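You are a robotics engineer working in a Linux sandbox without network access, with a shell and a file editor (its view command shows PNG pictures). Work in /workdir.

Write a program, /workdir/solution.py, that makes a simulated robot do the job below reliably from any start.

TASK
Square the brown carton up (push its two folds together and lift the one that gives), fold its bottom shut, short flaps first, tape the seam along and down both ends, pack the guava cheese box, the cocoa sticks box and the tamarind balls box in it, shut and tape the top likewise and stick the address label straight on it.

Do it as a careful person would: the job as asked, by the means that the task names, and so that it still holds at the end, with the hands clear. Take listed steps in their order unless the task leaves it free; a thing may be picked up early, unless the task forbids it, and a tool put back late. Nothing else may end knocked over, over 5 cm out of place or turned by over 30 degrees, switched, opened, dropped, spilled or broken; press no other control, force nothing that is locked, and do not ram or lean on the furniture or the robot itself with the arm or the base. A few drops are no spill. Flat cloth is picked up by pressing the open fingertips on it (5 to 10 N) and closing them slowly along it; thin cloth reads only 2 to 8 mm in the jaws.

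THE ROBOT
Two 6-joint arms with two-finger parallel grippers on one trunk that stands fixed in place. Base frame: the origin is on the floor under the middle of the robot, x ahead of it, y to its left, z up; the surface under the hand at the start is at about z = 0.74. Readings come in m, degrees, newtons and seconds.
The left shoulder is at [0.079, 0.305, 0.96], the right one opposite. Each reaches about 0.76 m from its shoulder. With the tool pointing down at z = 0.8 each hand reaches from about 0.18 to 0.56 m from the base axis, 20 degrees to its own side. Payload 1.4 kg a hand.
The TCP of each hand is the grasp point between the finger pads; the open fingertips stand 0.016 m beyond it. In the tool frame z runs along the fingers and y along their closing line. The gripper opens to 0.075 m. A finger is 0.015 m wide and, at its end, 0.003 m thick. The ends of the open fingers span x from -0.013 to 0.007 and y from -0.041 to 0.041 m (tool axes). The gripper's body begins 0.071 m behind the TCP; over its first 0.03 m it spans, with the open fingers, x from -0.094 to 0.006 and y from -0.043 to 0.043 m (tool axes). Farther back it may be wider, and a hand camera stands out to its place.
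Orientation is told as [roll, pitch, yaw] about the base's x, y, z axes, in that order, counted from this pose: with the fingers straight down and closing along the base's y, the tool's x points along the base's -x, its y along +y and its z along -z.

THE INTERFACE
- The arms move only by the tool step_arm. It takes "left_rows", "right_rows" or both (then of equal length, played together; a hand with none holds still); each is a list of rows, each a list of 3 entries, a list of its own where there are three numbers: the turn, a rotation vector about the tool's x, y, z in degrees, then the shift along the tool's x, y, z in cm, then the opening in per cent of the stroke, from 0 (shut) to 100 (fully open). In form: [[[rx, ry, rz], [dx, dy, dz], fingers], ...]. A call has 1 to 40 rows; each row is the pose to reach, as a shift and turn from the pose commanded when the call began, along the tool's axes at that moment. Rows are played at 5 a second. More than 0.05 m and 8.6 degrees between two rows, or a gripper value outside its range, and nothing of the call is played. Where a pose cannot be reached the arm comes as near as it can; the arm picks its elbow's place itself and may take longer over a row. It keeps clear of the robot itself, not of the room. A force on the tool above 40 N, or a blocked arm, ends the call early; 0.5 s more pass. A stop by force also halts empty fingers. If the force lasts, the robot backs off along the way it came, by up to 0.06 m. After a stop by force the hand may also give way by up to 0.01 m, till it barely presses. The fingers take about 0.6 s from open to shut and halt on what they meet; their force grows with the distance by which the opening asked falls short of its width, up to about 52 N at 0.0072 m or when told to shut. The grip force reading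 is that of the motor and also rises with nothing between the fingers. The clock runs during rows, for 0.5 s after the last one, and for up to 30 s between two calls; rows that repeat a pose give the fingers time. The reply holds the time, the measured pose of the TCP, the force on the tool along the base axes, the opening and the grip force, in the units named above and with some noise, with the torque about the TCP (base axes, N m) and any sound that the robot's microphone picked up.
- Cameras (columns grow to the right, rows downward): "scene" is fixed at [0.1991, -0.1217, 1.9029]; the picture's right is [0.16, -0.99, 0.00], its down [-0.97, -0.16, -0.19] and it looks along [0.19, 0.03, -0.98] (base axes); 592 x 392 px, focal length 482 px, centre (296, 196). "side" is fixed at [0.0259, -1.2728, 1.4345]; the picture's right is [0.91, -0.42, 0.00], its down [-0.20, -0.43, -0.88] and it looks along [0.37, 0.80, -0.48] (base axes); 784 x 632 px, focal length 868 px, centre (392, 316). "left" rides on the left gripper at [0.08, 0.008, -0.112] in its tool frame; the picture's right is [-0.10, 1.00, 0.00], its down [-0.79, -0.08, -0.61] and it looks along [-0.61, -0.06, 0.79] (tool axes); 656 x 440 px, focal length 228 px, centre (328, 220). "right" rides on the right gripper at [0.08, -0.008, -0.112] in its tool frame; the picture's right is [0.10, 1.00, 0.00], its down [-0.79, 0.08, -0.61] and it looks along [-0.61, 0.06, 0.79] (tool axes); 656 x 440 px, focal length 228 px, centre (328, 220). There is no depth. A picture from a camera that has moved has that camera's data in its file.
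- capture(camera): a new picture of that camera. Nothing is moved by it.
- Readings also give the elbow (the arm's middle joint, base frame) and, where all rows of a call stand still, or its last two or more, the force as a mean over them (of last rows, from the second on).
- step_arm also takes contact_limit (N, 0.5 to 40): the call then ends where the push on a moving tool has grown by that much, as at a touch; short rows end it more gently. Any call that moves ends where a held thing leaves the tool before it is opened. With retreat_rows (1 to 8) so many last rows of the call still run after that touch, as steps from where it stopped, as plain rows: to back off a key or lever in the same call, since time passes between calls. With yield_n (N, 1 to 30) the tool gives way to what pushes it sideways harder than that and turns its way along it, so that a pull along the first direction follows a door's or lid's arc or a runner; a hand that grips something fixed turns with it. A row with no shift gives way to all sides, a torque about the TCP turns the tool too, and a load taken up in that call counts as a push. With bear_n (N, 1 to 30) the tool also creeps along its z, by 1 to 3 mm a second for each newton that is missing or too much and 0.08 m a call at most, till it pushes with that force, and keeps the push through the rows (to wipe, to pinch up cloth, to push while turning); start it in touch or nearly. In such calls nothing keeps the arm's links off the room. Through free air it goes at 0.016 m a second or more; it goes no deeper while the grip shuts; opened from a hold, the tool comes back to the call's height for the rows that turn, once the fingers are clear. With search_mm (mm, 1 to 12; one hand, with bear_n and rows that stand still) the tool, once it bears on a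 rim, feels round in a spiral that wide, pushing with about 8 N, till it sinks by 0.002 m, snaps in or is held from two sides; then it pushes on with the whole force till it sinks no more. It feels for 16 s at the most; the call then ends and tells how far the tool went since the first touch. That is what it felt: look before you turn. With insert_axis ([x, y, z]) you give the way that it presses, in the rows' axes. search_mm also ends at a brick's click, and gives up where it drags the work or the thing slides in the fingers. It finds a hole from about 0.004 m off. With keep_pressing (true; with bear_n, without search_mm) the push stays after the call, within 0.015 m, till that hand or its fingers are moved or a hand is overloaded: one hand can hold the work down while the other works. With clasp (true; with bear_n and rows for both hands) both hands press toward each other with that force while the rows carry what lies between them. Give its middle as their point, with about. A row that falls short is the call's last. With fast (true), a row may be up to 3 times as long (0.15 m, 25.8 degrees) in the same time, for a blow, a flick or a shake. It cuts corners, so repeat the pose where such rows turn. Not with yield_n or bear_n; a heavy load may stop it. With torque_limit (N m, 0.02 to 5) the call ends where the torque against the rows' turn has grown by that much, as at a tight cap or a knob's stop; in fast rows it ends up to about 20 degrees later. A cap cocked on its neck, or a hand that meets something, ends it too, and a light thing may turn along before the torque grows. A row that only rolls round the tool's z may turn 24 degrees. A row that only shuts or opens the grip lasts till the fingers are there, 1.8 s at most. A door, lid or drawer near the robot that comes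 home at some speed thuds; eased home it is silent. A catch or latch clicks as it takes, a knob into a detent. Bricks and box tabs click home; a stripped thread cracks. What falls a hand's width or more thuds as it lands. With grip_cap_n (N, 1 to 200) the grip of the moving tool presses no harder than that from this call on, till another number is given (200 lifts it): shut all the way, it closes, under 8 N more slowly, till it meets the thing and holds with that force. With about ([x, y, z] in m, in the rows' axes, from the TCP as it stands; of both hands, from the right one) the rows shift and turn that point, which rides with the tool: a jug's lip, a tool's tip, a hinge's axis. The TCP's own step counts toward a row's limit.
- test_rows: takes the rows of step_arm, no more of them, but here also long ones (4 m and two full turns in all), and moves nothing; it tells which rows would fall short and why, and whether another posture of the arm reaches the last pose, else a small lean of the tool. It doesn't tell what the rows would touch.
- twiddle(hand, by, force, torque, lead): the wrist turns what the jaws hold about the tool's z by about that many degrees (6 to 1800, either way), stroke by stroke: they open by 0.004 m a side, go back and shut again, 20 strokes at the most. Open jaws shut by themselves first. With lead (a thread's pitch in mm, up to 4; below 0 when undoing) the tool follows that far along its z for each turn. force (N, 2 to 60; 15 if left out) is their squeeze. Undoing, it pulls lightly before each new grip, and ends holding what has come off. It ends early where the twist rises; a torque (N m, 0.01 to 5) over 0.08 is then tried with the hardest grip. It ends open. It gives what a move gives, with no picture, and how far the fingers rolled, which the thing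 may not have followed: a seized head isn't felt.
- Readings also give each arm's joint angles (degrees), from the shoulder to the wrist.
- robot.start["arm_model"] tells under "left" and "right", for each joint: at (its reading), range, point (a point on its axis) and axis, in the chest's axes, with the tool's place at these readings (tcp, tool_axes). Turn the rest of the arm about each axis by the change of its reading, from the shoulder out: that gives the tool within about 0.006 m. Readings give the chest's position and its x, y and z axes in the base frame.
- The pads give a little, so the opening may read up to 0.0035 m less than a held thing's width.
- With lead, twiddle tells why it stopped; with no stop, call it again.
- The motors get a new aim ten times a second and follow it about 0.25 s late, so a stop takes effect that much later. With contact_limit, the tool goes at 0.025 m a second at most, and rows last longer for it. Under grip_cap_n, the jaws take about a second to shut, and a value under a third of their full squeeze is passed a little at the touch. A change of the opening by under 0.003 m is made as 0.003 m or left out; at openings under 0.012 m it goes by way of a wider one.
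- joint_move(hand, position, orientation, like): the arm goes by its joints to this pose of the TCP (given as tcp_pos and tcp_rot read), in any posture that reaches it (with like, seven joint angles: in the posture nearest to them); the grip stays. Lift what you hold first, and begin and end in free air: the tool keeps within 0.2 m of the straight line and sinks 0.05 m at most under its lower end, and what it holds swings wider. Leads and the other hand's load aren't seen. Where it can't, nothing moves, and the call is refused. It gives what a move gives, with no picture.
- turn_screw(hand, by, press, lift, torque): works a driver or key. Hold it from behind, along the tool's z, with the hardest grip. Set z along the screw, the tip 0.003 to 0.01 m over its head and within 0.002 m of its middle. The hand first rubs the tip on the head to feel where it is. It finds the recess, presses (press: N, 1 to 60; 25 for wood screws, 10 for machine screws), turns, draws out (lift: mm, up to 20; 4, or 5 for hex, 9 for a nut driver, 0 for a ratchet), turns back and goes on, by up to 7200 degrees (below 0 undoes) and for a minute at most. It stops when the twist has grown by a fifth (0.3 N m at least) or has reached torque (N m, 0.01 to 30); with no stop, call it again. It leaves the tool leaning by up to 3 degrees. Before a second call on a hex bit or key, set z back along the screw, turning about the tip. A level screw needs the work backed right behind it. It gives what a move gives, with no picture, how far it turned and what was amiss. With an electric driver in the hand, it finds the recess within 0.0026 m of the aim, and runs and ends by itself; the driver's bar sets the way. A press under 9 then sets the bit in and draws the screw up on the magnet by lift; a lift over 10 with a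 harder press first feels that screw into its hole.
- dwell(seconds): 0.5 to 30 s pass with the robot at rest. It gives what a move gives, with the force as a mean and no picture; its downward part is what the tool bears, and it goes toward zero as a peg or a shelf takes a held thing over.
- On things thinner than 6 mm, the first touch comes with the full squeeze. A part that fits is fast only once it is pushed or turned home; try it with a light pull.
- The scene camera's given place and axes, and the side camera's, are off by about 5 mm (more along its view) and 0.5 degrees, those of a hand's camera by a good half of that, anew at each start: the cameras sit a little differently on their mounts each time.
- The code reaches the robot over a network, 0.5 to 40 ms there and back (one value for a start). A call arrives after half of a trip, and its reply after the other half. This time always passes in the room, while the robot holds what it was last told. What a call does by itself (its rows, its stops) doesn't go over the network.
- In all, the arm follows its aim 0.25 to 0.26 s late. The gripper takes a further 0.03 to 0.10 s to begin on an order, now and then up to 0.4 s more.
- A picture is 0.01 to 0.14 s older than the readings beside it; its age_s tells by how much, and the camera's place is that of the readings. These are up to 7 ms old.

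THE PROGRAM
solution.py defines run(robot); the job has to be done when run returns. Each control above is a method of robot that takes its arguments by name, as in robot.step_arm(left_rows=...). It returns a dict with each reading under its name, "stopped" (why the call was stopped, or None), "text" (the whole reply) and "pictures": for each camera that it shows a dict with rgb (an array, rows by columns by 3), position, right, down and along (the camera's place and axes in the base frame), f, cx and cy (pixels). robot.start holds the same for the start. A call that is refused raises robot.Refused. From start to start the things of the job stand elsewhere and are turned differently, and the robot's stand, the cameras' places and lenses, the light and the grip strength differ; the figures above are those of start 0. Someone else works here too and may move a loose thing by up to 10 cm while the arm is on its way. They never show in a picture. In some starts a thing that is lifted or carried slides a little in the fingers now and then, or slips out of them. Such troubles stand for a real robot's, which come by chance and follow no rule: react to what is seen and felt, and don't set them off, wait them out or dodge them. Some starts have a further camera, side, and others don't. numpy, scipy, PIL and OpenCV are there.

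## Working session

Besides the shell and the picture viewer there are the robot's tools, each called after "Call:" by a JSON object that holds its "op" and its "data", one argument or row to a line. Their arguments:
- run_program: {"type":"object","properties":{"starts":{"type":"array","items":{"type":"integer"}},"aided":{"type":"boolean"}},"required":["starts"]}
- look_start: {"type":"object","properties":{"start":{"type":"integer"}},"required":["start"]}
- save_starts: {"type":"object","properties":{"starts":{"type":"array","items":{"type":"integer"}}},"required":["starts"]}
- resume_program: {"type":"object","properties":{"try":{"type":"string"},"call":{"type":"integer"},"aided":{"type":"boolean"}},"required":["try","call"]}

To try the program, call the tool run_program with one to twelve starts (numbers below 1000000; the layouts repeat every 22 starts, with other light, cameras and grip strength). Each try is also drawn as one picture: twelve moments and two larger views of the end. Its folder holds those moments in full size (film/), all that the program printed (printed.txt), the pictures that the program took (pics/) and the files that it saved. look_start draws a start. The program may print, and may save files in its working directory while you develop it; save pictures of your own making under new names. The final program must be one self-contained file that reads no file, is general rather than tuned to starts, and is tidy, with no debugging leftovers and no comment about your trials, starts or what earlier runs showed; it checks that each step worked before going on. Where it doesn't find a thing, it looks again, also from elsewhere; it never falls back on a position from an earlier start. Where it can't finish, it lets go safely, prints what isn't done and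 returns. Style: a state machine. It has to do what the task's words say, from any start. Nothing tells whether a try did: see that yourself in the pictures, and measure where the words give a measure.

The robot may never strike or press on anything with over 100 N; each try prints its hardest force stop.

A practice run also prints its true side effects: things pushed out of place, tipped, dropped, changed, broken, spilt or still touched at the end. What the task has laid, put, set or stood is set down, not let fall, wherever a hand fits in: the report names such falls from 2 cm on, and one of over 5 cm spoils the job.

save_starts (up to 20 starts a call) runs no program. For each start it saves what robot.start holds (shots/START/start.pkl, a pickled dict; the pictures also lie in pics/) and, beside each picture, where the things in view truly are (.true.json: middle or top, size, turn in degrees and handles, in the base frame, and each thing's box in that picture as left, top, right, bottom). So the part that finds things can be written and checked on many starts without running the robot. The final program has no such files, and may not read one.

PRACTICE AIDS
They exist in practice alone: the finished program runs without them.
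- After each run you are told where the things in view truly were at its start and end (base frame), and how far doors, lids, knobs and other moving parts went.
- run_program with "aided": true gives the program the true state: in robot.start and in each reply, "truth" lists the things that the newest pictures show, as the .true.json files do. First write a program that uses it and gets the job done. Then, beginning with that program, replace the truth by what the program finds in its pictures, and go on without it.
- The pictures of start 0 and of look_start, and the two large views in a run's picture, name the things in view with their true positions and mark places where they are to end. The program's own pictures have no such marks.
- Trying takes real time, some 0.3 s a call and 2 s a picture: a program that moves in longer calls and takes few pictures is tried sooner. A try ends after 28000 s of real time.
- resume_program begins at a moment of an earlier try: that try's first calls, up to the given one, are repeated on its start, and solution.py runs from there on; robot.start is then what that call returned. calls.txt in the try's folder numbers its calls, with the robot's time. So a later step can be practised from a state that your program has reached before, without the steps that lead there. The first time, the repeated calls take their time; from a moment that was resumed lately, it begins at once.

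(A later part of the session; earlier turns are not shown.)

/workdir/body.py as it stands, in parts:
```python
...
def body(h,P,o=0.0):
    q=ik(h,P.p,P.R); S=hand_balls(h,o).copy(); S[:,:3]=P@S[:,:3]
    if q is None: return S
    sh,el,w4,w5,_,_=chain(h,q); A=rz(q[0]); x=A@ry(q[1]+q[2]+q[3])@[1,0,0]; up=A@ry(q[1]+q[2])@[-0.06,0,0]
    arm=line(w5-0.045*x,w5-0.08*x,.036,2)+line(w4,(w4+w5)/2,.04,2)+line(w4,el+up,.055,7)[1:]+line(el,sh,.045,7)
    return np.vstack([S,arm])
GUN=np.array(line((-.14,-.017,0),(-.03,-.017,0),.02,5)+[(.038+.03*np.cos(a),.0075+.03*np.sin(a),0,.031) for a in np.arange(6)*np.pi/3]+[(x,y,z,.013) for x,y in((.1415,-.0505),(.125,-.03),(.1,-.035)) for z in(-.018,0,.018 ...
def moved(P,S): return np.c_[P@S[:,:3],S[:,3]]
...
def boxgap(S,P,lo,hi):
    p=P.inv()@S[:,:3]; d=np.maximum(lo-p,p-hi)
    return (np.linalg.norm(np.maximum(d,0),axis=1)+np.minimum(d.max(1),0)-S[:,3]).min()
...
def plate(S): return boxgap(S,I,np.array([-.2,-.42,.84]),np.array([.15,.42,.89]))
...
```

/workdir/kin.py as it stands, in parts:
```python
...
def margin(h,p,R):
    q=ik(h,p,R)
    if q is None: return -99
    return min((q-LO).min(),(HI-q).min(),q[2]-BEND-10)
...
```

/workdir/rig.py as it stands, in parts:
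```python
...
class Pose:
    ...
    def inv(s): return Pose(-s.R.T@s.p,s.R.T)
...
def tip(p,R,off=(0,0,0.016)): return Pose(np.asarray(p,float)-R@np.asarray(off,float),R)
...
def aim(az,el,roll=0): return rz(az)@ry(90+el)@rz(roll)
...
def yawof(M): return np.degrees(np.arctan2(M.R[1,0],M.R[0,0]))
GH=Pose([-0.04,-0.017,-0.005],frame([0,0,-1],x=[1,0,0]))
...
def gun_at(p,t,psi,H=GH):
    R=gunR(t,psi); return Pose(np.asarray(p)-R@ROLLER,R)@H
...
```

View /workdir/tmp/a.png

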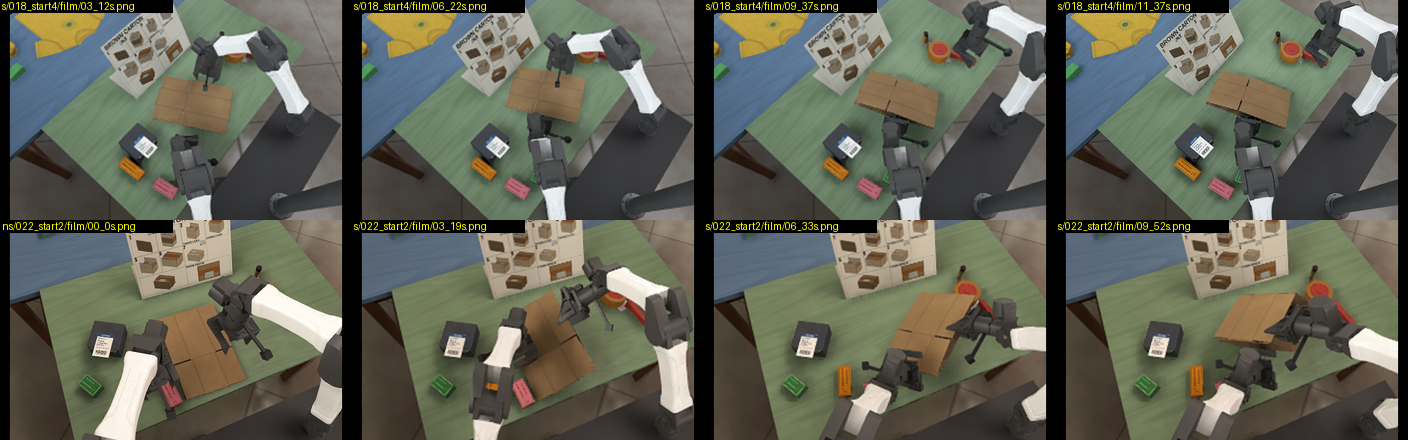

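```bash
cd /workdir; cat > tmp/s2.py <<'E'
import sys; sys.path.insert(0,'/workdir')
from body import *
H=Pose([-0.036,-0.019,-0.007],rz(-4)@GH.R)
names=(['fing']*11+['base']*3)*2+['motor']*3+['cam']+['stalk']*4+['m5']*2+['w4']*2+['fore']*6+['upper']*7+['handle']*5+['roll']*6+['head']*9
def study(M,path,show=3):
    t=-M.R[:,0]; Ps=[gun_at(M@[x,0,z],t,psi,H) for x,z,psi in path]
    mr=[round(margin('right',P.p,P.R)) for P in Ps]
    if min(mr)<0: print(M.p,round(yawof(M)),'right',mr); return
    B=np.vstack([np.vstack([body('right',P,0.022),moved(P@H.inv(),GUN)]) for P in Ps])
    out=[]
    for x,y in((-0.07,0.045),(-0.03,0.045),(0.02,0.04),(-0.03,0),(0.03,0)):
        for az in range(-130,1,15):
            for el in range(20,91,10):
                for roll in(-90,-45,0,45,90):
                    P=tip(M@[x,y,0.004],aim(az,el,roll)); m=margin('left',P.p,P.R)
                    if m<6: continue
                    A=body('left',P,0.0); far=np.linalg.norm(A[:,:3]-P.p,axis=1)>0.03
                    if boxgap(A[far],M,np.array([-.107,-.072,-.17]),np.array([.107,.072,0]))<-0.002: continue
                    D=np.linalg.norm(A[:,None,:3]-B[None,:,:3],axis=2)-A[:,None,3]-B[None,:,3]; a,b=np.unravel_index(D.argmin(),D.shape)
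                    out.append((round(float(D.min()),3),names[a],names[b%73],x,y,az,el,roll,round(m)))
    print(M.p,round(yawof(M)),mr,'plate',round(min(plate(body('right',P,0.022)[:-7]) for P in Ps),3),sorted(out)[::-1][:show])
if __name__=='__main__':
  for z,psi in((0.912,0),(0.845,15)):
      path=[(-0.105,0.014,psi),(-0.119,-0.048,psi+10)]
      for yaw in(-85,-70,-55):
        for c in([0.44,-0.1],[0.44,-0.18]): study(Pose(c+[z],rz(yaw)),path,1)
E
time python3 tmp/s2.py
```

```text
[ 0.44  -0.1    0.912] -85 [24, 23] plate 0.046 [(0.038, 'fore', 'fore', 0.03, 0, -40, 50, -45, 50)]
[ 0.44  -0.18   0.912] -85 [27, 27] plate 0.046 [(0.018, 'upper', 'm5', -0.03, 0.045, -25, 50, -45, 31)]
[ 0.44  -0.1    0.912] -70 [29, 27] plate 0.007 [(0.027, 'base', 'head', 0.03, 0, -55, 40, 90, 25)]
[ 0.44  -0.18   0.912] -70 [18, 14] plate 0.007 [(0.031, 'upper', 'm5', 0.03, 0, -40, 40, -45, 42)]
[ 0.44  -0.1    0.912] -55 [16, 12] plate 0.006 [(0.048, 'upper', 'base', 0.03, 0, -40, 50, -45, 48)]
[ 0.44  -0.18   0.912] -55 right [5, -1]
[ 0.44  -0.1    0.845] -85 [24, 25] plate 0.039 [(0.028, 'base', 'head', -0.03, 0.045, -25, 50, 0, 58)]
[ 0.44  -0.18   0.845] -85 [26, 21] plate 0.04 [(0.015, 'upper', 'm5', -0.03, 0, -40, 60, -45, 34)]
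[ 0.44  -0.1    0.845] -70 [25, 21] plate -0.005 [(0.023, 'upper', 'm5', -0.03, 0.045, -100, 20, -45, 22)]
[ 0.44  -0.18   0.845] -70 [14, 8] plate -0.006 [(0.025, 'base', 'head', -0.03, 0.045, -85, 50, 0, 24)]
[ 0.44  -0.1    0.845] -55 [12, 6] plate -0.008 [(0.051, 'base', 'head', 0.03, 0, -10, 50, -45, 40)]
[ 0.44  -0.18   0.845] -55 right [1, -8]
real	0m4.102s
user	0m4.198s
sys	0m0.040s
```

```bash
cd /workdir; ls; wc -l *.py; cat kin.py
```

```text
L
__pycache__
body.py
crop.py
dry.py
exp.py
feas.py
kin.py
layout.py
map.py
mont.py
pics
rig.py
runs
shots
solution.py
start0
tmp
vis.py
   37 body.py
   11 crop.py
   34 dry.py
   13 exp.py
   13 feas.py
   49 kin.py
   13 layout.py
   24 map.py
   18 mont.py
  233 rig.py
    8 solution.py
   27 vis.py
  480 total
import numpy as np
from scipy.spatial.transform import Rotation as Rot
R0=np.diag([-1.,1.,-1.])
import math
def rz(a): c,s=math.cos(math.radians(a)),math.sin(math.radians(a)); return np.array([[c,-s,0],[s,c,0],[0,0,1]])
def ry(a): c,s=math.cos(math.radians(a)),math.sin(math.radians(a)); return np.array([[c,0,s],[0,1,0],[-s,0,c]])
def rx(a): c,s=math.cos(math.radians(a)),math.sin(math.radians(a)); return np.array([[1,0,0],[0,c,-s],[0,s,c]])
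def rpy2R(r): return Rot.from_euler('xyz',r,degrees=True).as_matrix()@R0
def R2rpy(R): return Rot.from_matrix(R@R0).as_euler('xyz',degrees=True)
def unit(v): v=np.asarray(v,float); return v/np.linalg.norm(v)
def frame(z,x=None,y=None):
    z=unit(z)
    if x is not None:
        y=unit(np.cross(z,x)); x=np.cross(y,z)
    else:
        x=unit(np.cross(y,z)); y=np.cross(z,x)
    return np.column_stack([x,y,z])
L1,L2,L3,L4,OFF=0.264,0.2522,0.074,0.1663,0.0439
BEND=13.76
LO=np.array([-148,-88,2,-88,-88,-118.]);HI=np.array([148,118,175,88,88,118.])
def base(h): return np.array([0.06,0.3 if h=='left' else -0.3,0.96])
def ik(h,p,R):
    """yaw, shoulder, elbow, pitch, side, roll ; None if out of reach"""
    w=np.asarray(p)-R[:,2]*L4-R[:,0]*OFF-base(h)
    a=np.degrees(np.arctan2(w[1],w[0]))
    M=rz(-a)@R
    z=M[:,2]
    pitch=np.degrees(np.arctan2(z[0],z[2]))
    if pitch<-60: pitch+=360
    side=np.degrees(np.arcsin(np.clip(z[1],-1,1)))
    N=(ry(pitch)@rx(-side)).T@M
    roll=np.degrees(np.arctan2(N[1,0],N[0,0]))
    r=np.hypot(w[0],w[1])-0.02-L3*np.sin(np.radians(pitch)); hh=w[2]-L3*np.cos(np.radians(pitch))
    d=np.hypot(r,hh)
    c=(d*d-L1*L1-L2*L2)/(2*L1*L2)
    if abs(c)>1: return None
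    e=np.arccos(c)
    s=np.arctan2(r,hh)-np.arctan2(L2*np.sin(e),L1+L2*np.cos(e))
    s=np.degrees(s);e=np.degrees(e)+BEND
    return np.array([a,s,e,pitch-s-e,side,roll])
def margin(h,p,R):
    q=ik(h,p,R)
    if q is None: return -99
    return min((q-LO).min(),(HI-q).min(),q[2]-BEND-10)
def chain(h,q):
    a,s,e,p,side,roll=q; A=rz(a); pitch=s+e+p
    sh=base(h)+A@[0.02,0,0]; el=sh+A@ry(s)@[0,0,L1]; w4=el+A@ry(s+e-BEND)@[0,0,L2]; w5=w4+A@ry(pitch)@[0,0,L3]
    R=A@ry(pitch)@rx(-side)@rz(roll)
    return sh,el,w4,w5,w5+R[:,2]*L4+R[:,0]*OFF,R
```

```bash
cd /workdir; cat rig.py
```

```text
import numpy as np, pickle, time, os
from kin import *
from PIL import Image
class Pose:
    def __init__(s,p,R): s.p=np.array(p,float); s.R=np.array(R,float)
    def __matmul__(s,o):
        if isinstance(o,Pose): return Pose(s.p+s.R@o.p,s.R@o.R)
        return np.asarray(o,float)@s.R.T+s.p
    def inv(s): return Pose(-s.R.T@s.p,s.R.T)
    def moved(s,d): return Pose(s.p+np.asarray(d,float),s.R)
    def along(s,d): return Pose(s.p+s.R@np.asarray(d,float),s.R)
    def __repr__(s): return f'{s.p.round(4).tolist()} {R2rpy(s.R).round(1).tolist()}'
def angle(A,B): return np.degrees(Rot.from_matrix(A.T@B).magnitude())
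def blend(a,b,t):
    return Pose(a.p+(b.p-a.p)*t,a.R@Rot.from_rotvec(Rot.from_matrix(a.R.T@b.R).as_rotvec()*t).as_matrix())
def log(*a):
    with open('log.txt','a') as f: print(*a,file=f)
HANDS=('left','right')
class Rig:
    def __init__(s,robot,resume=None):
        s.robot=robot; s.n=0; s.meas={};s.force={};s.open={};s.gf={};s.torque={};s.truth={};s.t=0
        s.read(robot.start); s.bias={h:np.zeros(6) for h in HANDS}; s.push={h:np.zeros(6) for h in HANDS}; s.load={h:None for h in HANDS}
        if resume:
            d=pickle.load(open(f'/workdir/runs/{resume[0]}/st/{resume[1]}.pkl','rb'))
            s.__dict__.update(d)
        else:
            s.cmd=dict(s.meas); s.grip={h:100 for h in HANDS}; s.mem={}
        if not hasattr(s,'sent'): s.sent=dict(s.cmd)
        os.makedirs('st',exist_ok=True); os.makedirs('im',exist_ok=True)
    def read(s,r):
        for h in HANDS:
            if h+'_tcp_pos' in r:
                s.meas[h]=Pose(r[h+'_tcp_pos'],rpy2R(r[h+'_tcp_rot']))
                s.force[h]=np.array(r.get(h+'_mean force',r[h+'_contact_force']))
                s.open[h]=r[h+'_opening']; s.gf[h]=r[h+'_grasp_force']; s.torque[h]=r[h+'_torque']
        if 'truth' in r:
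            new={t['name'].replace('brown carton ',''):t for t in r['truth']}
            if 'brown carton' not in new and 'front top flap' in new and 'front bottom flap' in new:
                c=(np.array(new['front top flap']['pivot'])+new['front bottom flap']['pivot'])/2; a=new['front top flap']['axis']
                new['brown carton']={'centre':c.round(4).tolist(),'yaw':round(float(np.degrees(np.arctan2(a[1],a[0]))),1),'tilt':None}
            for k,t in list(s.truth.items()):
                if k not in new and 'now' not in t: new[k]=dict(t,old=True)
            s.truth=new
        s.t=r.get('time',s.t)
    def call(s,name,**kw):
        r=getattr(s.robot,name)(**kw); s.n+=1; s.read(r); s.last=r
        extra=[l for l in r['text'].split('\n') if not l.startswith(('time','left_','right_','chest','taken','stops so')) and 'joints allow' not in l and 'as much as was asked' not in l]
        if extra: log('   !',s.n,[e[:150] for e in extra])
        return r
    def save(s):
        pickle.dump({k:v for k,v in s.__dict__.items() if k not in('robot','last')},open(f'st/{s.n}.pkl','wb'))
    def play(s,paths,**kw):
        n=max(len(v) for v in paths.values())
        for i in range(0,n,40):
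            args={}; last={}
            for h,v in paths.items():
                c=s.sent[h]; rows=[]
                for P,g,W in v[i:i+40]:
                    low=(P@hand_points(h,g*0.00075))[:,2]
                    if low.min()<TZ-0.02 or low[8:].min()<TZ-0.012: raise RuntimeError(f'table {h} {P} {low.argmin()} {low.min()}')
                    if s.load[h] is not None: W=W+wrench([0,0,s.load[h][0]],P.R@s.load[h][1])
                    if s.bias[h].any() or W.any(): q=ik(h,P.p,P.R); P=fk(h,q+s.bias[h]+flex(h,q,W))
                    last[h]=P
                    rows.append([np.degrees(Rot.from_matrix(c.R.T@P.R).as_rotvec()).tolist(),(100*c.R.T@(P.p-c.p)).tolist(),float(g)])
                args[h+'_rows']=rows
            r=s.call('step_arm',**args,**kw)
            if not r['stopped'] and 'out of reach' in r['text']: r['stopped']='reach'
            for h,v in paths.items():
                s.cmd[h],s.grip[h],s.push[h]=v[i:i+40][-1]
                s.sent[h]=last[h]
                if r['stopped']: s.sent[h]=s.cmd[h]=s.meas[h]
            s.save()
            if r['stopped']:
                if 'contact_limit' in kw or 'left the tool' in r['stopped']: return r['stopped']
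                raise RuntimeError(r['stopped'][:100])
    def go(s,left=None,right=None,gl=None,gr=None,v=0.15,w=35,hold=0,fl=None,fr=None,ramp=False,**kw):
        F={h:s.push[h] if f is None else np.array(f,float) for h,f in zip(HANDS,(fl,fr))}
        way={h:(x if isinstance(x,list) else [x]) for h,x in (('left',left),('right',right)) if x is not None}
        g={'left':gl,'right':gr}
        k=max([len(x) for x in way.values()] or [1])
        for h in HANDS:
            if (g[h] is not None or F[h] is not s.push[h]) and h not in way: way[h]=[s.cmd[h]]
        for h in way: way[h]=way[h]+[way[h][-1]]*(k-len(way[h]))
        dur=[]
        for i in range(k):
            d=1e-6
            for h in way:
                a=way[h][i-1] if i else s.cmd[h]; b=way[h][i]
                d=max(d,np.linalg.norm(b.p-a.p)/v*5,angle(a.R,b.R)/w*5,0 if i else np.linalg.norm((F[h]-s.push[h])[:3])/1.5)
            dur.append(d)
        T=np.r_[0,np.cumsum(dur)]; n=int(np.ceil(T[-1]))
        paths={h:[] for h in way}
        for t in np.arange(1,n+1)/n*T[-1]:
            i=min(np.searchsorted(T,t)-1,k-1); f=min(1,(t-T[i])/dur[i])
            for h in way:
                a=way[h][i-1] if i else s.cmd[h]
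                paths[h].append((blend(a,way[h][i],f),s.grip[h] if g[h] is None else (g[h]+ramp*(s.grip[h]-g[h])*(1-t/T[-1])),F[h]+(s.push[h]-F[h])*(0 if i else 1-f)))
        for h in paths: paths[h]+=[paths[h][-1]]*hold
        return s.play(paths,**kw)
    def jmove(s,h,P):
        r=s.call('joint_move',hand=h,position=P.p.tolist(),orientation=R2rpy(P.R).tolist())
        s.sent[h]=s.cmd[h]=s.meas[h] if r['stopped'] else P
        s.save()
    def qerr(s,h): return ik(h,s.meas[h].p,s.meas[h].R)-ik(h,s.cmd[h].p,s.cmd[h].R)
    def settle(s,h,n=2):
        for i in range(n):
            s.bias[h]=s.bias[h]-s.qerr(h); s.go(**{h:s.cmd[h]})
    def wait(s,t): s.call('dwell',seconds=t); s.save()
    def snap(s,cam,tag=''):
        r=s.call('capture',camera=cam); p=r['pictures'][cam]
        Image.fromarray(p['rgb']).save(f'im/{s.n:03d}_{cam}{tag}.png')
        pickle.dump(dict(p,meas=dict(s.meas),open=dict(s.open),truth=dict(s.truth)),open(f'im/{s.n:03d}_{cam}{tag}.pkl','wb'))
        s.save()
        return p
    def rep(s,tag='',hands=HANDS):
        for h in hands:
            log(f'[{s.n}] {tag} {h[0]}',s.meas[h],'err',((s.meas[h].p-s.cmd[h].p)*1000).round(1).tolist(),round(angle(s.meas[h].R,s.cmd[h].R),1),'F',s.force[h].round(1).tolist(),'o',s.open[h],s.gf[h])
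    def box(s,tag=''):
        t=s.truth; c=t.get('brown carton',{})
        g=lambda n:t.get(n,{}).get('now')
        log(f'[{s.n}] t={s.t} {tag} box',c.get('centre'),c.get('yaw'),c.get('tilt'),'wall',[g(x+' wall') for x in ('left','right','back')],'bot LRFB',[g(x+' bottom flap') for x in('left','right','front','back')],'top',[g(x+' top flap') for x in('left','right','front','back')])
TZ=0.74
def tip(p,R,off=(0,0,0.016)): return Pose(np.asarray(p,float)-R@np.asarray(off,float),R)
def boxpose(g):
    c=g.truth['brown carton']; return Pose([c['centre'][0],c['centre'][1],TZ],rz(c['yaw']))
def down(yaw): return rz(yaw)@R0
def near(a,ref,period=180): return (a-ref+period/2)%period-period/2+ref
def shift_box(g,h,name,xy,yaw):
    t=g.truth[name]; c=np.array(t['centre']); b=np.degrees(np.arctan2(*(c-base(h))[1::-1]))
    R=down(near(t['yaw'],b)); k='gl' if h=='left' else 'gr'
    g.go(**{h:[Pose(c+[0,0,0.1],R),Pose(c+[0,0,0.006],R)],k:100})
    g.go(**{k:0},hold=5,grip_cap_n=12)
    d=np.r_[xy,c[2]]
    if g.go(**{h:[Pose(c+[0,0,0.06],R),Pose(d+[0,0,0.06],down(yaw)),Pose(d+[0,0,0.006],down(yaw))]}):
        return shift_box(g,h,name,xy,yaw)
    g.go(**{k:100},hold=2,grip_cap_n=200)
    g.go(**{h:Pose(d+[0,0,0.1],down(yaw))})
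def drag(g,h,xy,yaw):
    B=boxpose(g); y0=g.truth['brown carton']['yaw']; c=B@[0.07,0,0.012]
    a=near(y0,np.degrees(np.arctan2(*(c-base(h))[1::-1]))-(yaw-y0)/2,90)
    g.go(**{h:[tip(c+[0,0,0.05],down(a)),tip(c+[0,0,-0.003],down(a))]})
    g.go(**{h:tip([*xy,c[2]-0.003],down(a+yaw-y0))},v=0.05,w=15)
    g.go(**{h:g.cmd[h].moved([0,0,0.08])})

def hand_points(h,o):
    P=[(x,s*(o/2+t),0.016) for x in(0.007,-0.008) for s in(1,-1) for t in(0,0.003)]
    P+=[(x,s*(o/2+0.025),-0.046) for x in(0.007,-0.094) for s in(1,-1)]
    P+=[(x,s*0.043,z) for x in(0.006,-0.094) for s in(1,-1) for z in(-0.068,-0.1)]
    c=0.008 if h=='left' else -0.008
    P+=[(0.088+a,c+b,-0.122+d) for a,d in((0.017,0),(-0.017,0),(0,0.017),(0,-0.017)) for b in(-0.013,0.013)]
    return np.array(P)
def best(h,p,Rs): return max(Rs,key=lambda r:margin(h,p,r))
def probe(g,h,P,off,lift=0.004):
    g.go(**{h:P.moved([0,0,0.02])},v=0.08)
    for i in range(6):
        g.go(**{h:P.moved([0,0,-0.014])},v=0.025,contact_limit=8)
        z=g.meas[h].p[2]; f=g.force[h][2]
        g.go(**{h:Pose([*P.p[:2],z-0.004],P.R)},v=0.02)
        log('  probe',round(z-P.p[2],4),round(g.meas[h].p[2]-P.p[2],4),f,g.force[h][2])
        if z-g.meas[h].p[2]<0.002: break
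    dz=(g.meas[h]@off)[2]-TZ
    g.go(**{h:P.moved([0,0,dz+lift])},v=0.05)
    log('probe',h,round(dz,4),round((g.meas[h]@off)[2]-TZ-dz,4)); return dz
def fk(h,q): return Pose(*chain(h,q)[-2:])
def swing(h,A,B,n=12):
    a,b=ik(h,A.p,A.R),ik(h,B.p,B.R)
    return [fk(h,a+(b-a)*t) for t in np.arange(1,n+1)/n]
ROLLER=np.array([0.1415,-0.0505,0])
def gunR(t,psi):
    t=unit(t); up=np.array([0,0,1.]); return np.column_stack([-t,up,np.cross(-t,up)])@rz(-psi)

K=np.array([80,80,80,10.5,10.5,10.5])
def wrench(F,r=(0,0,0)): return np.r_[F,np.cross(r,F)]
def jac(h,q):
    P=fk(h,q); J=[]
    for d in np.eye(6)*0.01:
        Q=fk(h,q+d); J.append(np.r_[Q.p-P.p,Rot.from_matrix(Q.R@P.R.T).as_rotvec()]/np.radians(0.01))
    return np.array(J).T
def flex(h,q,W): return np.degrees(jac(h,q).T@W/K)
def cs(a): return np.cos(np.radians(a)),np.sin(np.radians(a))
def boxfull(g):
    T=g.truth; a=np.array(T['front top flap']['pivot']); b=np.array(T['front bottom flap']['pivot'])
    x=unit(T['front top flap']['axis']); y=-unit(T['left wall' if 'left wall' in T else 'back wall']['axis'])
    return Pose((a+b)/2,frame(np.cross(x,y),x=x))
def rim(g,end):
    """frame at the centre of the upper rim, x along the seam"""
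    T=g.truth; a=np.array(T[f'front {end} flap']['pivot']); b=np.array(T[f'back {end} flap']['pivot'])
    x=T[f'front {end} flap']['axis']; yaw=near(np.degrees(np.arctan2(x[1],x[0])),-45)
    return Pose((a+b)/2,rz(yaw))
def aim(az,el,roll=0): return rz(az)@ry(90+el)@rz(roll)
def hinge(M,k):
    """k: 0 left(-x) 1 front(-y) 2 right 3 back; frame: x inward, z up"""
    R=rz(90*k); return M@Pose(R@[-(0.105,0.07)[k%2],0,(-0.0036,0)[k%2]],R)
def pinch(H,a,r,s,side=1,lean=0):
    F=H@Pose([0,0,0],ry(a))
    return F@tip([0,s*side,r],rx(lean*side)@frame([0,0,-1],x=[0,side,0]))
def yawof(M): return np.degrees(np.arctan2(M.R[1,0],M.R[0,0]))
GH=Pose([-0.04,-0.017,-0.005],frame([0,0,-1],x=[1,0,0]))
def gunpose(g):
    t=g.truth['red tape gun']; return Pose(t['centre'],rz(t['yaw']))
def gun_at(p,t,psi,H=GH):
    R=gunR(t,psi); return Pose(np.asarray(p)-R@ROLLER,R)@H
def take_gun(g):
    g.go(right=swing('right',g.cmd['right'],Pose([0.36,-0.52,0.98],down(-10))),gr=100); g.snap('right')
    G=gunpose(g); log(g.truth['red tape gun'])
    P=G@GH; need=abs(ik('right',P.p,P.R)[5])-108
    if need>0:
        N=G@Pose([-0.07,-0.017,-0.005],down(0))
        g.go(right=[N.moved([0,0,0.06]),N],v=0.1); g.go(gr=0)
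        c=G@[-0.04,0,0]; T=Pose(c+[-0.04,-0.01,0],rz(need))@Pose(-c,np.eye(3))
        g.go(right=(T@N).moved([0,0,0.002]),v=0.08); g.go(gr=100); g.go(right=g.cmd['right'].moved([0,0,0.12])); g.snap('right'); G=T@G if os.getcwd()=='/tmp/dry' else gunpose(g); P=G@GH
    g.go(right=swing('right',g.cmd['right'],P.moved([0,0,0.08])))
    g.go(right=P,v=0.08); g.go(gr=0,hold=1)
    g.load['right']=(3.5,GH.inv()@[0.03,0,0])
    g.go(right=P.moved([0,0,0.12]))
def see(g,M,end='bottom'):
    if os.getcwd()=='/tmp/dry': return M
    N=rim(g,end); N=Pose(N.p,rz(near(yawof(N),yawof(M)))); log('  rim',N.p.round(4),round(yawof(N),1)); return N
def poke(M,k,a,r,s,R): return tip(hinge(M,k)@[r*cs(a)[1],s,r*cs(a)[0]],R)
def endpinch(M,k,a,depth=0.022,r=0.048,e=12):
    side=1 if k==1 else -1; c,s=cs(e)
    return hinge(M,k)@Pose([0,0,0],ry(a))@tip([0,side*(0.103-depth),r],frame([0,-side*c,-s],x=[0,0,-1]))
def roller(T,meas):
    t=T['red tape gun']; c=np.array(t['centre']); h=np.array(t['handles'][0])-c
    z=-meas.R[:,2]; x=-unit(h); z=unit(z-x*(x@z))
    G=Pose(c,frame(z,x=x)@rz(-np.degrees(np.arctan2(0.018,0.0934))))
    M=rim(type('g',(),{'truth':T}),'bottom'); L=M.inv()@G; N=M.inv()@meas@GH.inv()
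    psi=lambda L:round(float(np.degrees(np.arctan2(-L.R[2,0],L.R[0,0]))))
    return f'roller true {((L@ROLLER)*1000).round()} psi {psi(L)} read {((N@ROLLER)*1000).round()} {psi(N)} grip {((G.inv()@meas.p)*1000).round()}'
def look(h,target,az,el,d,roll=0):
    """tool pose whose camera looks at target from distance d"""
    R=aim(az,el,roll); c=1 if h=='left' else -1
    return Pose(np.asarray(target)-R@(np.array([0.08,0.008*c,-0.112])+d*unit([-0.15,0,1])),R)
```

```bash
cd /workdir; cat body.py vis.py dry.py L crop.py layout.py solution.py exp.py; ls runs | tail -70 | tr '\n' ' '; ls runs/058_start2; ls tmp
```

```text
from rig import *
def line(a,b,r,n): return [np.r_[np.array(a)+(np.array(b)-a)*t,r] for t in np.linspace(0,1,n)]
import functools
@functools.cache
def hand_balls(h,o):
    S=[]
    for s in(1,-1):
        y=lambda t:s*(o/2+t)
        S+=[(0,y(.002),.012,.004),(-.002,y(.004),0,.007),(-.004,y(.006),-.016,.01),(-.024,y(.006),-.018,.008)]
        S+=line((-.006,y(.011),-.036),(-.04,y(.011),-.036),.013,3)+line((-.006,y(.012),-.056),(-.083,y(.012),-.056),.013,4)
        S+=line((-.01,s*.027,-.086),(-.078,s*.027,-.086),.02,3)
    S+=line((-.044,0,-.11),(-.044,0,-.166),.036,3)
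    c=0.008 if h=='left' else -0.008
    S+=[(.088,c,-.122,.019)]+line((.01,c,-.145),(.06,c,-.13),.008,4)
    return np.array(S)
def body(h,P,o=0.0):
    q=ik(h,P.p,P.R); S=hand_balls(h,o).copy(); S[:,:3]=P@S[:,:3]
    if q is None: return S
    sh,el,w4,w5,_,_=chain(h,q); A=rz(q[0]); x=A@ry(q[1]+q[2]+q[3])@[1,0,0]; up=A@ry(q[1]+q[2])@[-0.06,0,0]
    arm=line(w5-0.045*x,w5-0.08*x,.036,2)+line(w4,(w4+w5)/2,.04,2)+line(w4,el+up,.055,7)[1:]+line(el,sh,.045,7)
    return np.vstack([S,arm])
GUN=np.array(line((-.14,-.017,0),(-.03,-.017,0),.02,5)+[(.038+.03*np.cos(a),.0075+.03*np.sin(a),0,.031) for a in np.arange(6)*np.pi/3]+[(x,y,z,.013) for x,y in((.1415,-.0505),(.125,-.03),(.1,-.035)) for z in(-.018,0,.018)])
def moved(P,S): return np.c_[P@S[:,:3],S[:,3]]
def gap(A,B): return (np.linalg.norm(A[:,None,:3]-B[None,:,:3],axis=2)-A[:,None,3]-B[None,:,3]).min()
def boxgap(S,P,lo,hi):
    p=P.inv()@S[:,:3]; d=np.maximum(lo-p,p-hi)
    return (np.linalg.norm(np.maximum(d,0),axis=1)+np.minimum(d.max(1),0)-S[:,3]).min()
I=Pose([0,0,0],np.eye(3))
def plate(S): return boxgap(S,I,np.array([-.2,-.42,.84]),np.array([.15,.42,.89]))
def cartongap(S,M,ang,skip=(),H=0.17):
    """clearance of spheres from walls and flaps (ang by k)"""
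    g=[]
    for k in range(4):
        Hk=hinge(M,k); w=(0.067,0.103)[k%2]
        g.append(boxgap(S,Hk,np.array([-.002,-w,-H]),np.array([.002,w,0])))
        if k not in skip: g.append(boxgap(S,Hk@Pose([0,0,0],ry(ang[k])),np.array([-.002,-w,0]),np.array([.002,w,.07])))
    return min(g)
import numpy as np, cv2, pickle
from rig import *
from mont import mont
def proj(c,P):
    d=np.asarray(P,float)-c['position']; z=d@c['along']
    return np.stack([c['cx']+c['f']*(d@c['right'])/z-0.5,c['cy']+c['f']*(d@c['down'])/z-0.5],-1)
def ray(c,uv):
    uv=np.asarray(uv,float)
    return c['along']+((uv[...,0:1]+0.5-c['cx'])*c['right']+(uv[...,1:2]+0.5-c['cy'])*c['down'])/c['f']
def onz(c,uv,z):
    d=ray(c,uv); return c['position']+d*((z-c['position'][2])/d[...,2:3])
def rect(c,o,ex,ey,xr,yr,res=0.0004,grid=0.02):
    xs=np.arange(xr[0],xr[1],res); ys=np.arange(yr[1],yr[0],-res)
    P=np.asarray(o)+xs[None,:,None]*np.asarray(ex)+ys[:,None,None]*np.asarray(ey)
    uv=proj(c,P).astype(np.float32)
    im=cv2.remap(c['rgb'],uv[...,0],uv[...,1],cv2.INTER_CUBIC)
    if grid:
        ov=im.copy()
        for x in np.arange(np.ceil(xr[0]/grid),xr[1]/grid)*grid:
            u=int(round((x-xr[0])/res)); cv2.line(ov,(u,0),(u,im.shape[0]),(0,255,255),1); cv2.putText(im,f'{x*100:.0f}',(u,24),0,0.45,(0,0,255),1)
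        for y in np.arange(np.ceil(yr[0]/grid),yr[1]/grid)*grid:
            v=int(round((yr[1]-y)/res)); cv2.line(ov,(0,v),(im.shape[1],v),(0,255,255),1); cv2.putText(im,f'{y*100:.0f}',(0,v),0,0.45,(0,0,255),1)
        im=cv2.addWeighted(im,0.7,ov,0.3,0)
    return Image.fromarray(im)
def ld(pat):
    import glob
    return pickle.load(open(sorted(glob.glob(pat))[-1],'rb'))
import sys,os,pickle,shutil
sys.path.insert(0,'/workdir'); os.chdir('/workdir')
import rig, layout
from body import *
n=int(sys.argv[1]); T=layout.truth(n)
st=pickle.load(open(f'shots/{n}/start.pkl','rb')); st['truth']=list(T.values())
shutil.rmtree('/tmp/dry',ignore_errors=True); os.makedirs('/tmp/dry'); os.chdir('/tmp/dry')
class R: start=st
def call(s,name,**kw):
    s.n+=1; worst={}; o={h:s.grip[h]*0.00075 for h in HANDS}
    def note(k,v,lim,*info):
        if v<lim and v<worst.get(k,(9e9,))[0]: worst[k]=(round(float(v),3),*info)
    cur=dict(s.sent)
    for i in range(max(len(kw.get(h+'_rows',[])) for h in HANDS)):
        for h in HANDS:
            if h+'_rows' not in kw: continue
            r=kw[h+'_rows'][i]; o[h]=r[2]*0.00075
            P=s.sent[h]@Pose(np.array(r[1])/100,Rot.from_rotvec(np.radians(r[0])).as_matrix()); s.meas[h]=P.moved([0,0,max(0,TZ-(P@hand_points(h,o[h]))[:,2].min())])
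            if np.linalg.norm(P.p-cur[h].p)>0.05 or angle(P.R,cur[h].R)>8.6: print('step too long',s.n,h)
            cur[h]=P; q=ik(h,P.p,P.R)
            note(h+' margin',margin(h,P.p,P.R),2,i,None if q is None else q.round())
        S={h:body(h,cur[h],o[h]) for h in HANDS}
        if s.load['right']: S['right']=np.vstack([S['right'],moved(cur['right']@GH.inv(),GUN)])
        note('arms',gap(S['left'],S['right']),0.012,i)
        for h in HANDS:
            if h+'_rows' not in kw: continue
            note(h+' plate',plate(S[h][:-7]),0.005,i)
            if getattr(s,'obst',None): note(h+' carton',cartongap(S[h],*s.obst),0.003,i)
    if worst: print('call',s.n,worst)
    s.last={'stopped':None,'text':'','pictures':st['pictures']}
    return s.last
Rig.call=call
Rig.snap=lambda s,*a:call(s,'capture')
import exp; exp.run(R); print('dry ok')
#!/bin/bash
# show log of the last run and montage its pictures:  L cols scale [glob]
d=$(ls -d runs/* | tail -1); echo $d; cut -c1-${W:-200} $d/log.txt | tail -${N:-60}
rm -f tmp/a.png; python3 mont.py tmp/a.png ${1:-4} ${2:-0.5} $d/im/${3:-*}.png 2>/dev/null
import sys,glob,pickle,numpy as np
from PIL import Image,ImageDraw
# crop.py glob x y z half(m) [px] : crops of the last run's pictures around a world point
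d=sorted(glob.glob('runs/*'))[-1]; P=np.array(sys.argv[2:5],float); half=float(sys.argv[5]); S=int(sys.argv[6]) if len(sys.argv)>6 else 300
ims=[]
for f in sorted(glob.glob(f'{d}/im/{sys.argv[1]}.pkl')):
    c=pickle.load(open(f,'rb')); v=P-c['position']; z=v@c['along']; u=c['cx']+c['f']*(v@c['right'])/z; w=c['cy']+c['f']*(v@c['down'])/z; r=c['f']*half/z
    im=Image.fromarray(c['rgb']).crop((u-r,w-r,u+r,w+r)).resize((S,S),Image.BICUBIC); ImageDraw.Draw(im).text((2,2),f.split('/')[-1][:-4],fill='yellow'); ims.append(im)
n=min(len(ims),max(1,1500//S)); o=Image.new('RGB',(n*S,-(-len(ims)//n)*S))
for i,im in enumerate(ims): o.paste(im,(i%n*S,i//n*S))
o.save('tmp/b.png')
import json,glob,numpy as np,cv2
from kin import *
from PIL import Image
from mont import mont
def truth(n):
    T={}
    for f in glob.glob(f'shots/{n}/pics/*.true.json'):
        d=json.load(open(f))
        for t in (d if isinstance(d,list) else d['things']): T[t['name'].replace('brown carton ','')]=t
    return T
if __name__=='__main__':
    T=truth(0)
    for k,t in T.items(): print(k,{a:b for a,b in t.items() if a!='name'})
import sys
sys.path.insert(0,'/workdir')
def run(robot):
    import exp, traceback
    try:
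        exp.run(robot)
    except Exception:
        exp.log(''.join(traceback.format_exc(limit=3).splitlines(True)[3:]))
from rig import *
def run(robot):
    g=Rig(robot,('056_start2',334))
    def lab(tag,cam='right'): g.snap(cam); t=g.truth['address label']; log(g.n,tag,t['centre'],t['yaw'],t['tilt'],t['foot_top_z'],(g.meas['left']@[0,0,0.016]).round(3),g.force['left'],g.truth['brown carton']['centre'])
    M=Pose([0.424,-0.15,0.914],rz(-72)); R=aim(-72,18,-90); Q=aim(80,55,60)
    g.go(right=swing('right',g.cmd['right'],tip(M@[0.028,-0.037,0.04],Q)),gr=0)
    g.go(right=tip(M@[0.028,-0.037,-0.004],Q),v=0.03,fr=wrench([0,0,-5])); lab('pressed')
    g.go(gl=20); lab('open')
    for x in(-0.04,-0.06,-0.08): g.go(left=tip(M@[x,-0.035,0.003],R),v=0.02); lab(x)
    g.go(left=tip(M@[-0.15,-0.035,0.03],R)); lab('off')
    for x in(0,-0.03):
        g.go(right=g.cmd['right'].moved([0,0,0.02]),fr=np.zeros(6)); g.go(right=tip(M@[x,-0.037,0.02],Q)); g.go(right=tip(M@[x,-0.037,-0.004],Q),v=0.03,fr=wrench([0,0,-5])); lab('press')
    g.go(right=g.cmd['right'].moved([0,0,0.06]),fr=np.zeros(6)); lab('end')
003_start0 004_start11 005_start9 006_start17 007_start9 008_start9 009_start16 010_start16 011_start16 012_start16 013_start16 014_start21 015_start4 016_start4 017_start4 018_start4 019_start21 020_start21 021_start2 022_start2 023_start2 024_start2 025_start2 026_start2 027_start2 028_start2 029_start2 030_start16 031_start16 032_start16 033_start16 034_start2 035_start2 036_start2 037_start2 038_start2 039_start2 040_start2 041_start2 042_start2 043_start2 044_start2 045_start2 046_start2 047_start2 048_start2 049_start2 050_start2 051_start2 052_start2 053_start2 054_start2 055_start2 056_start2 057_start2 058_start2 calls.txt
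film
film.png
im
log.txt
pics
printed.txt
solution.py
st
a.png
b.png
c1.py
c2.py
exp_long.py
ov.py
s1.py
s2.py
```

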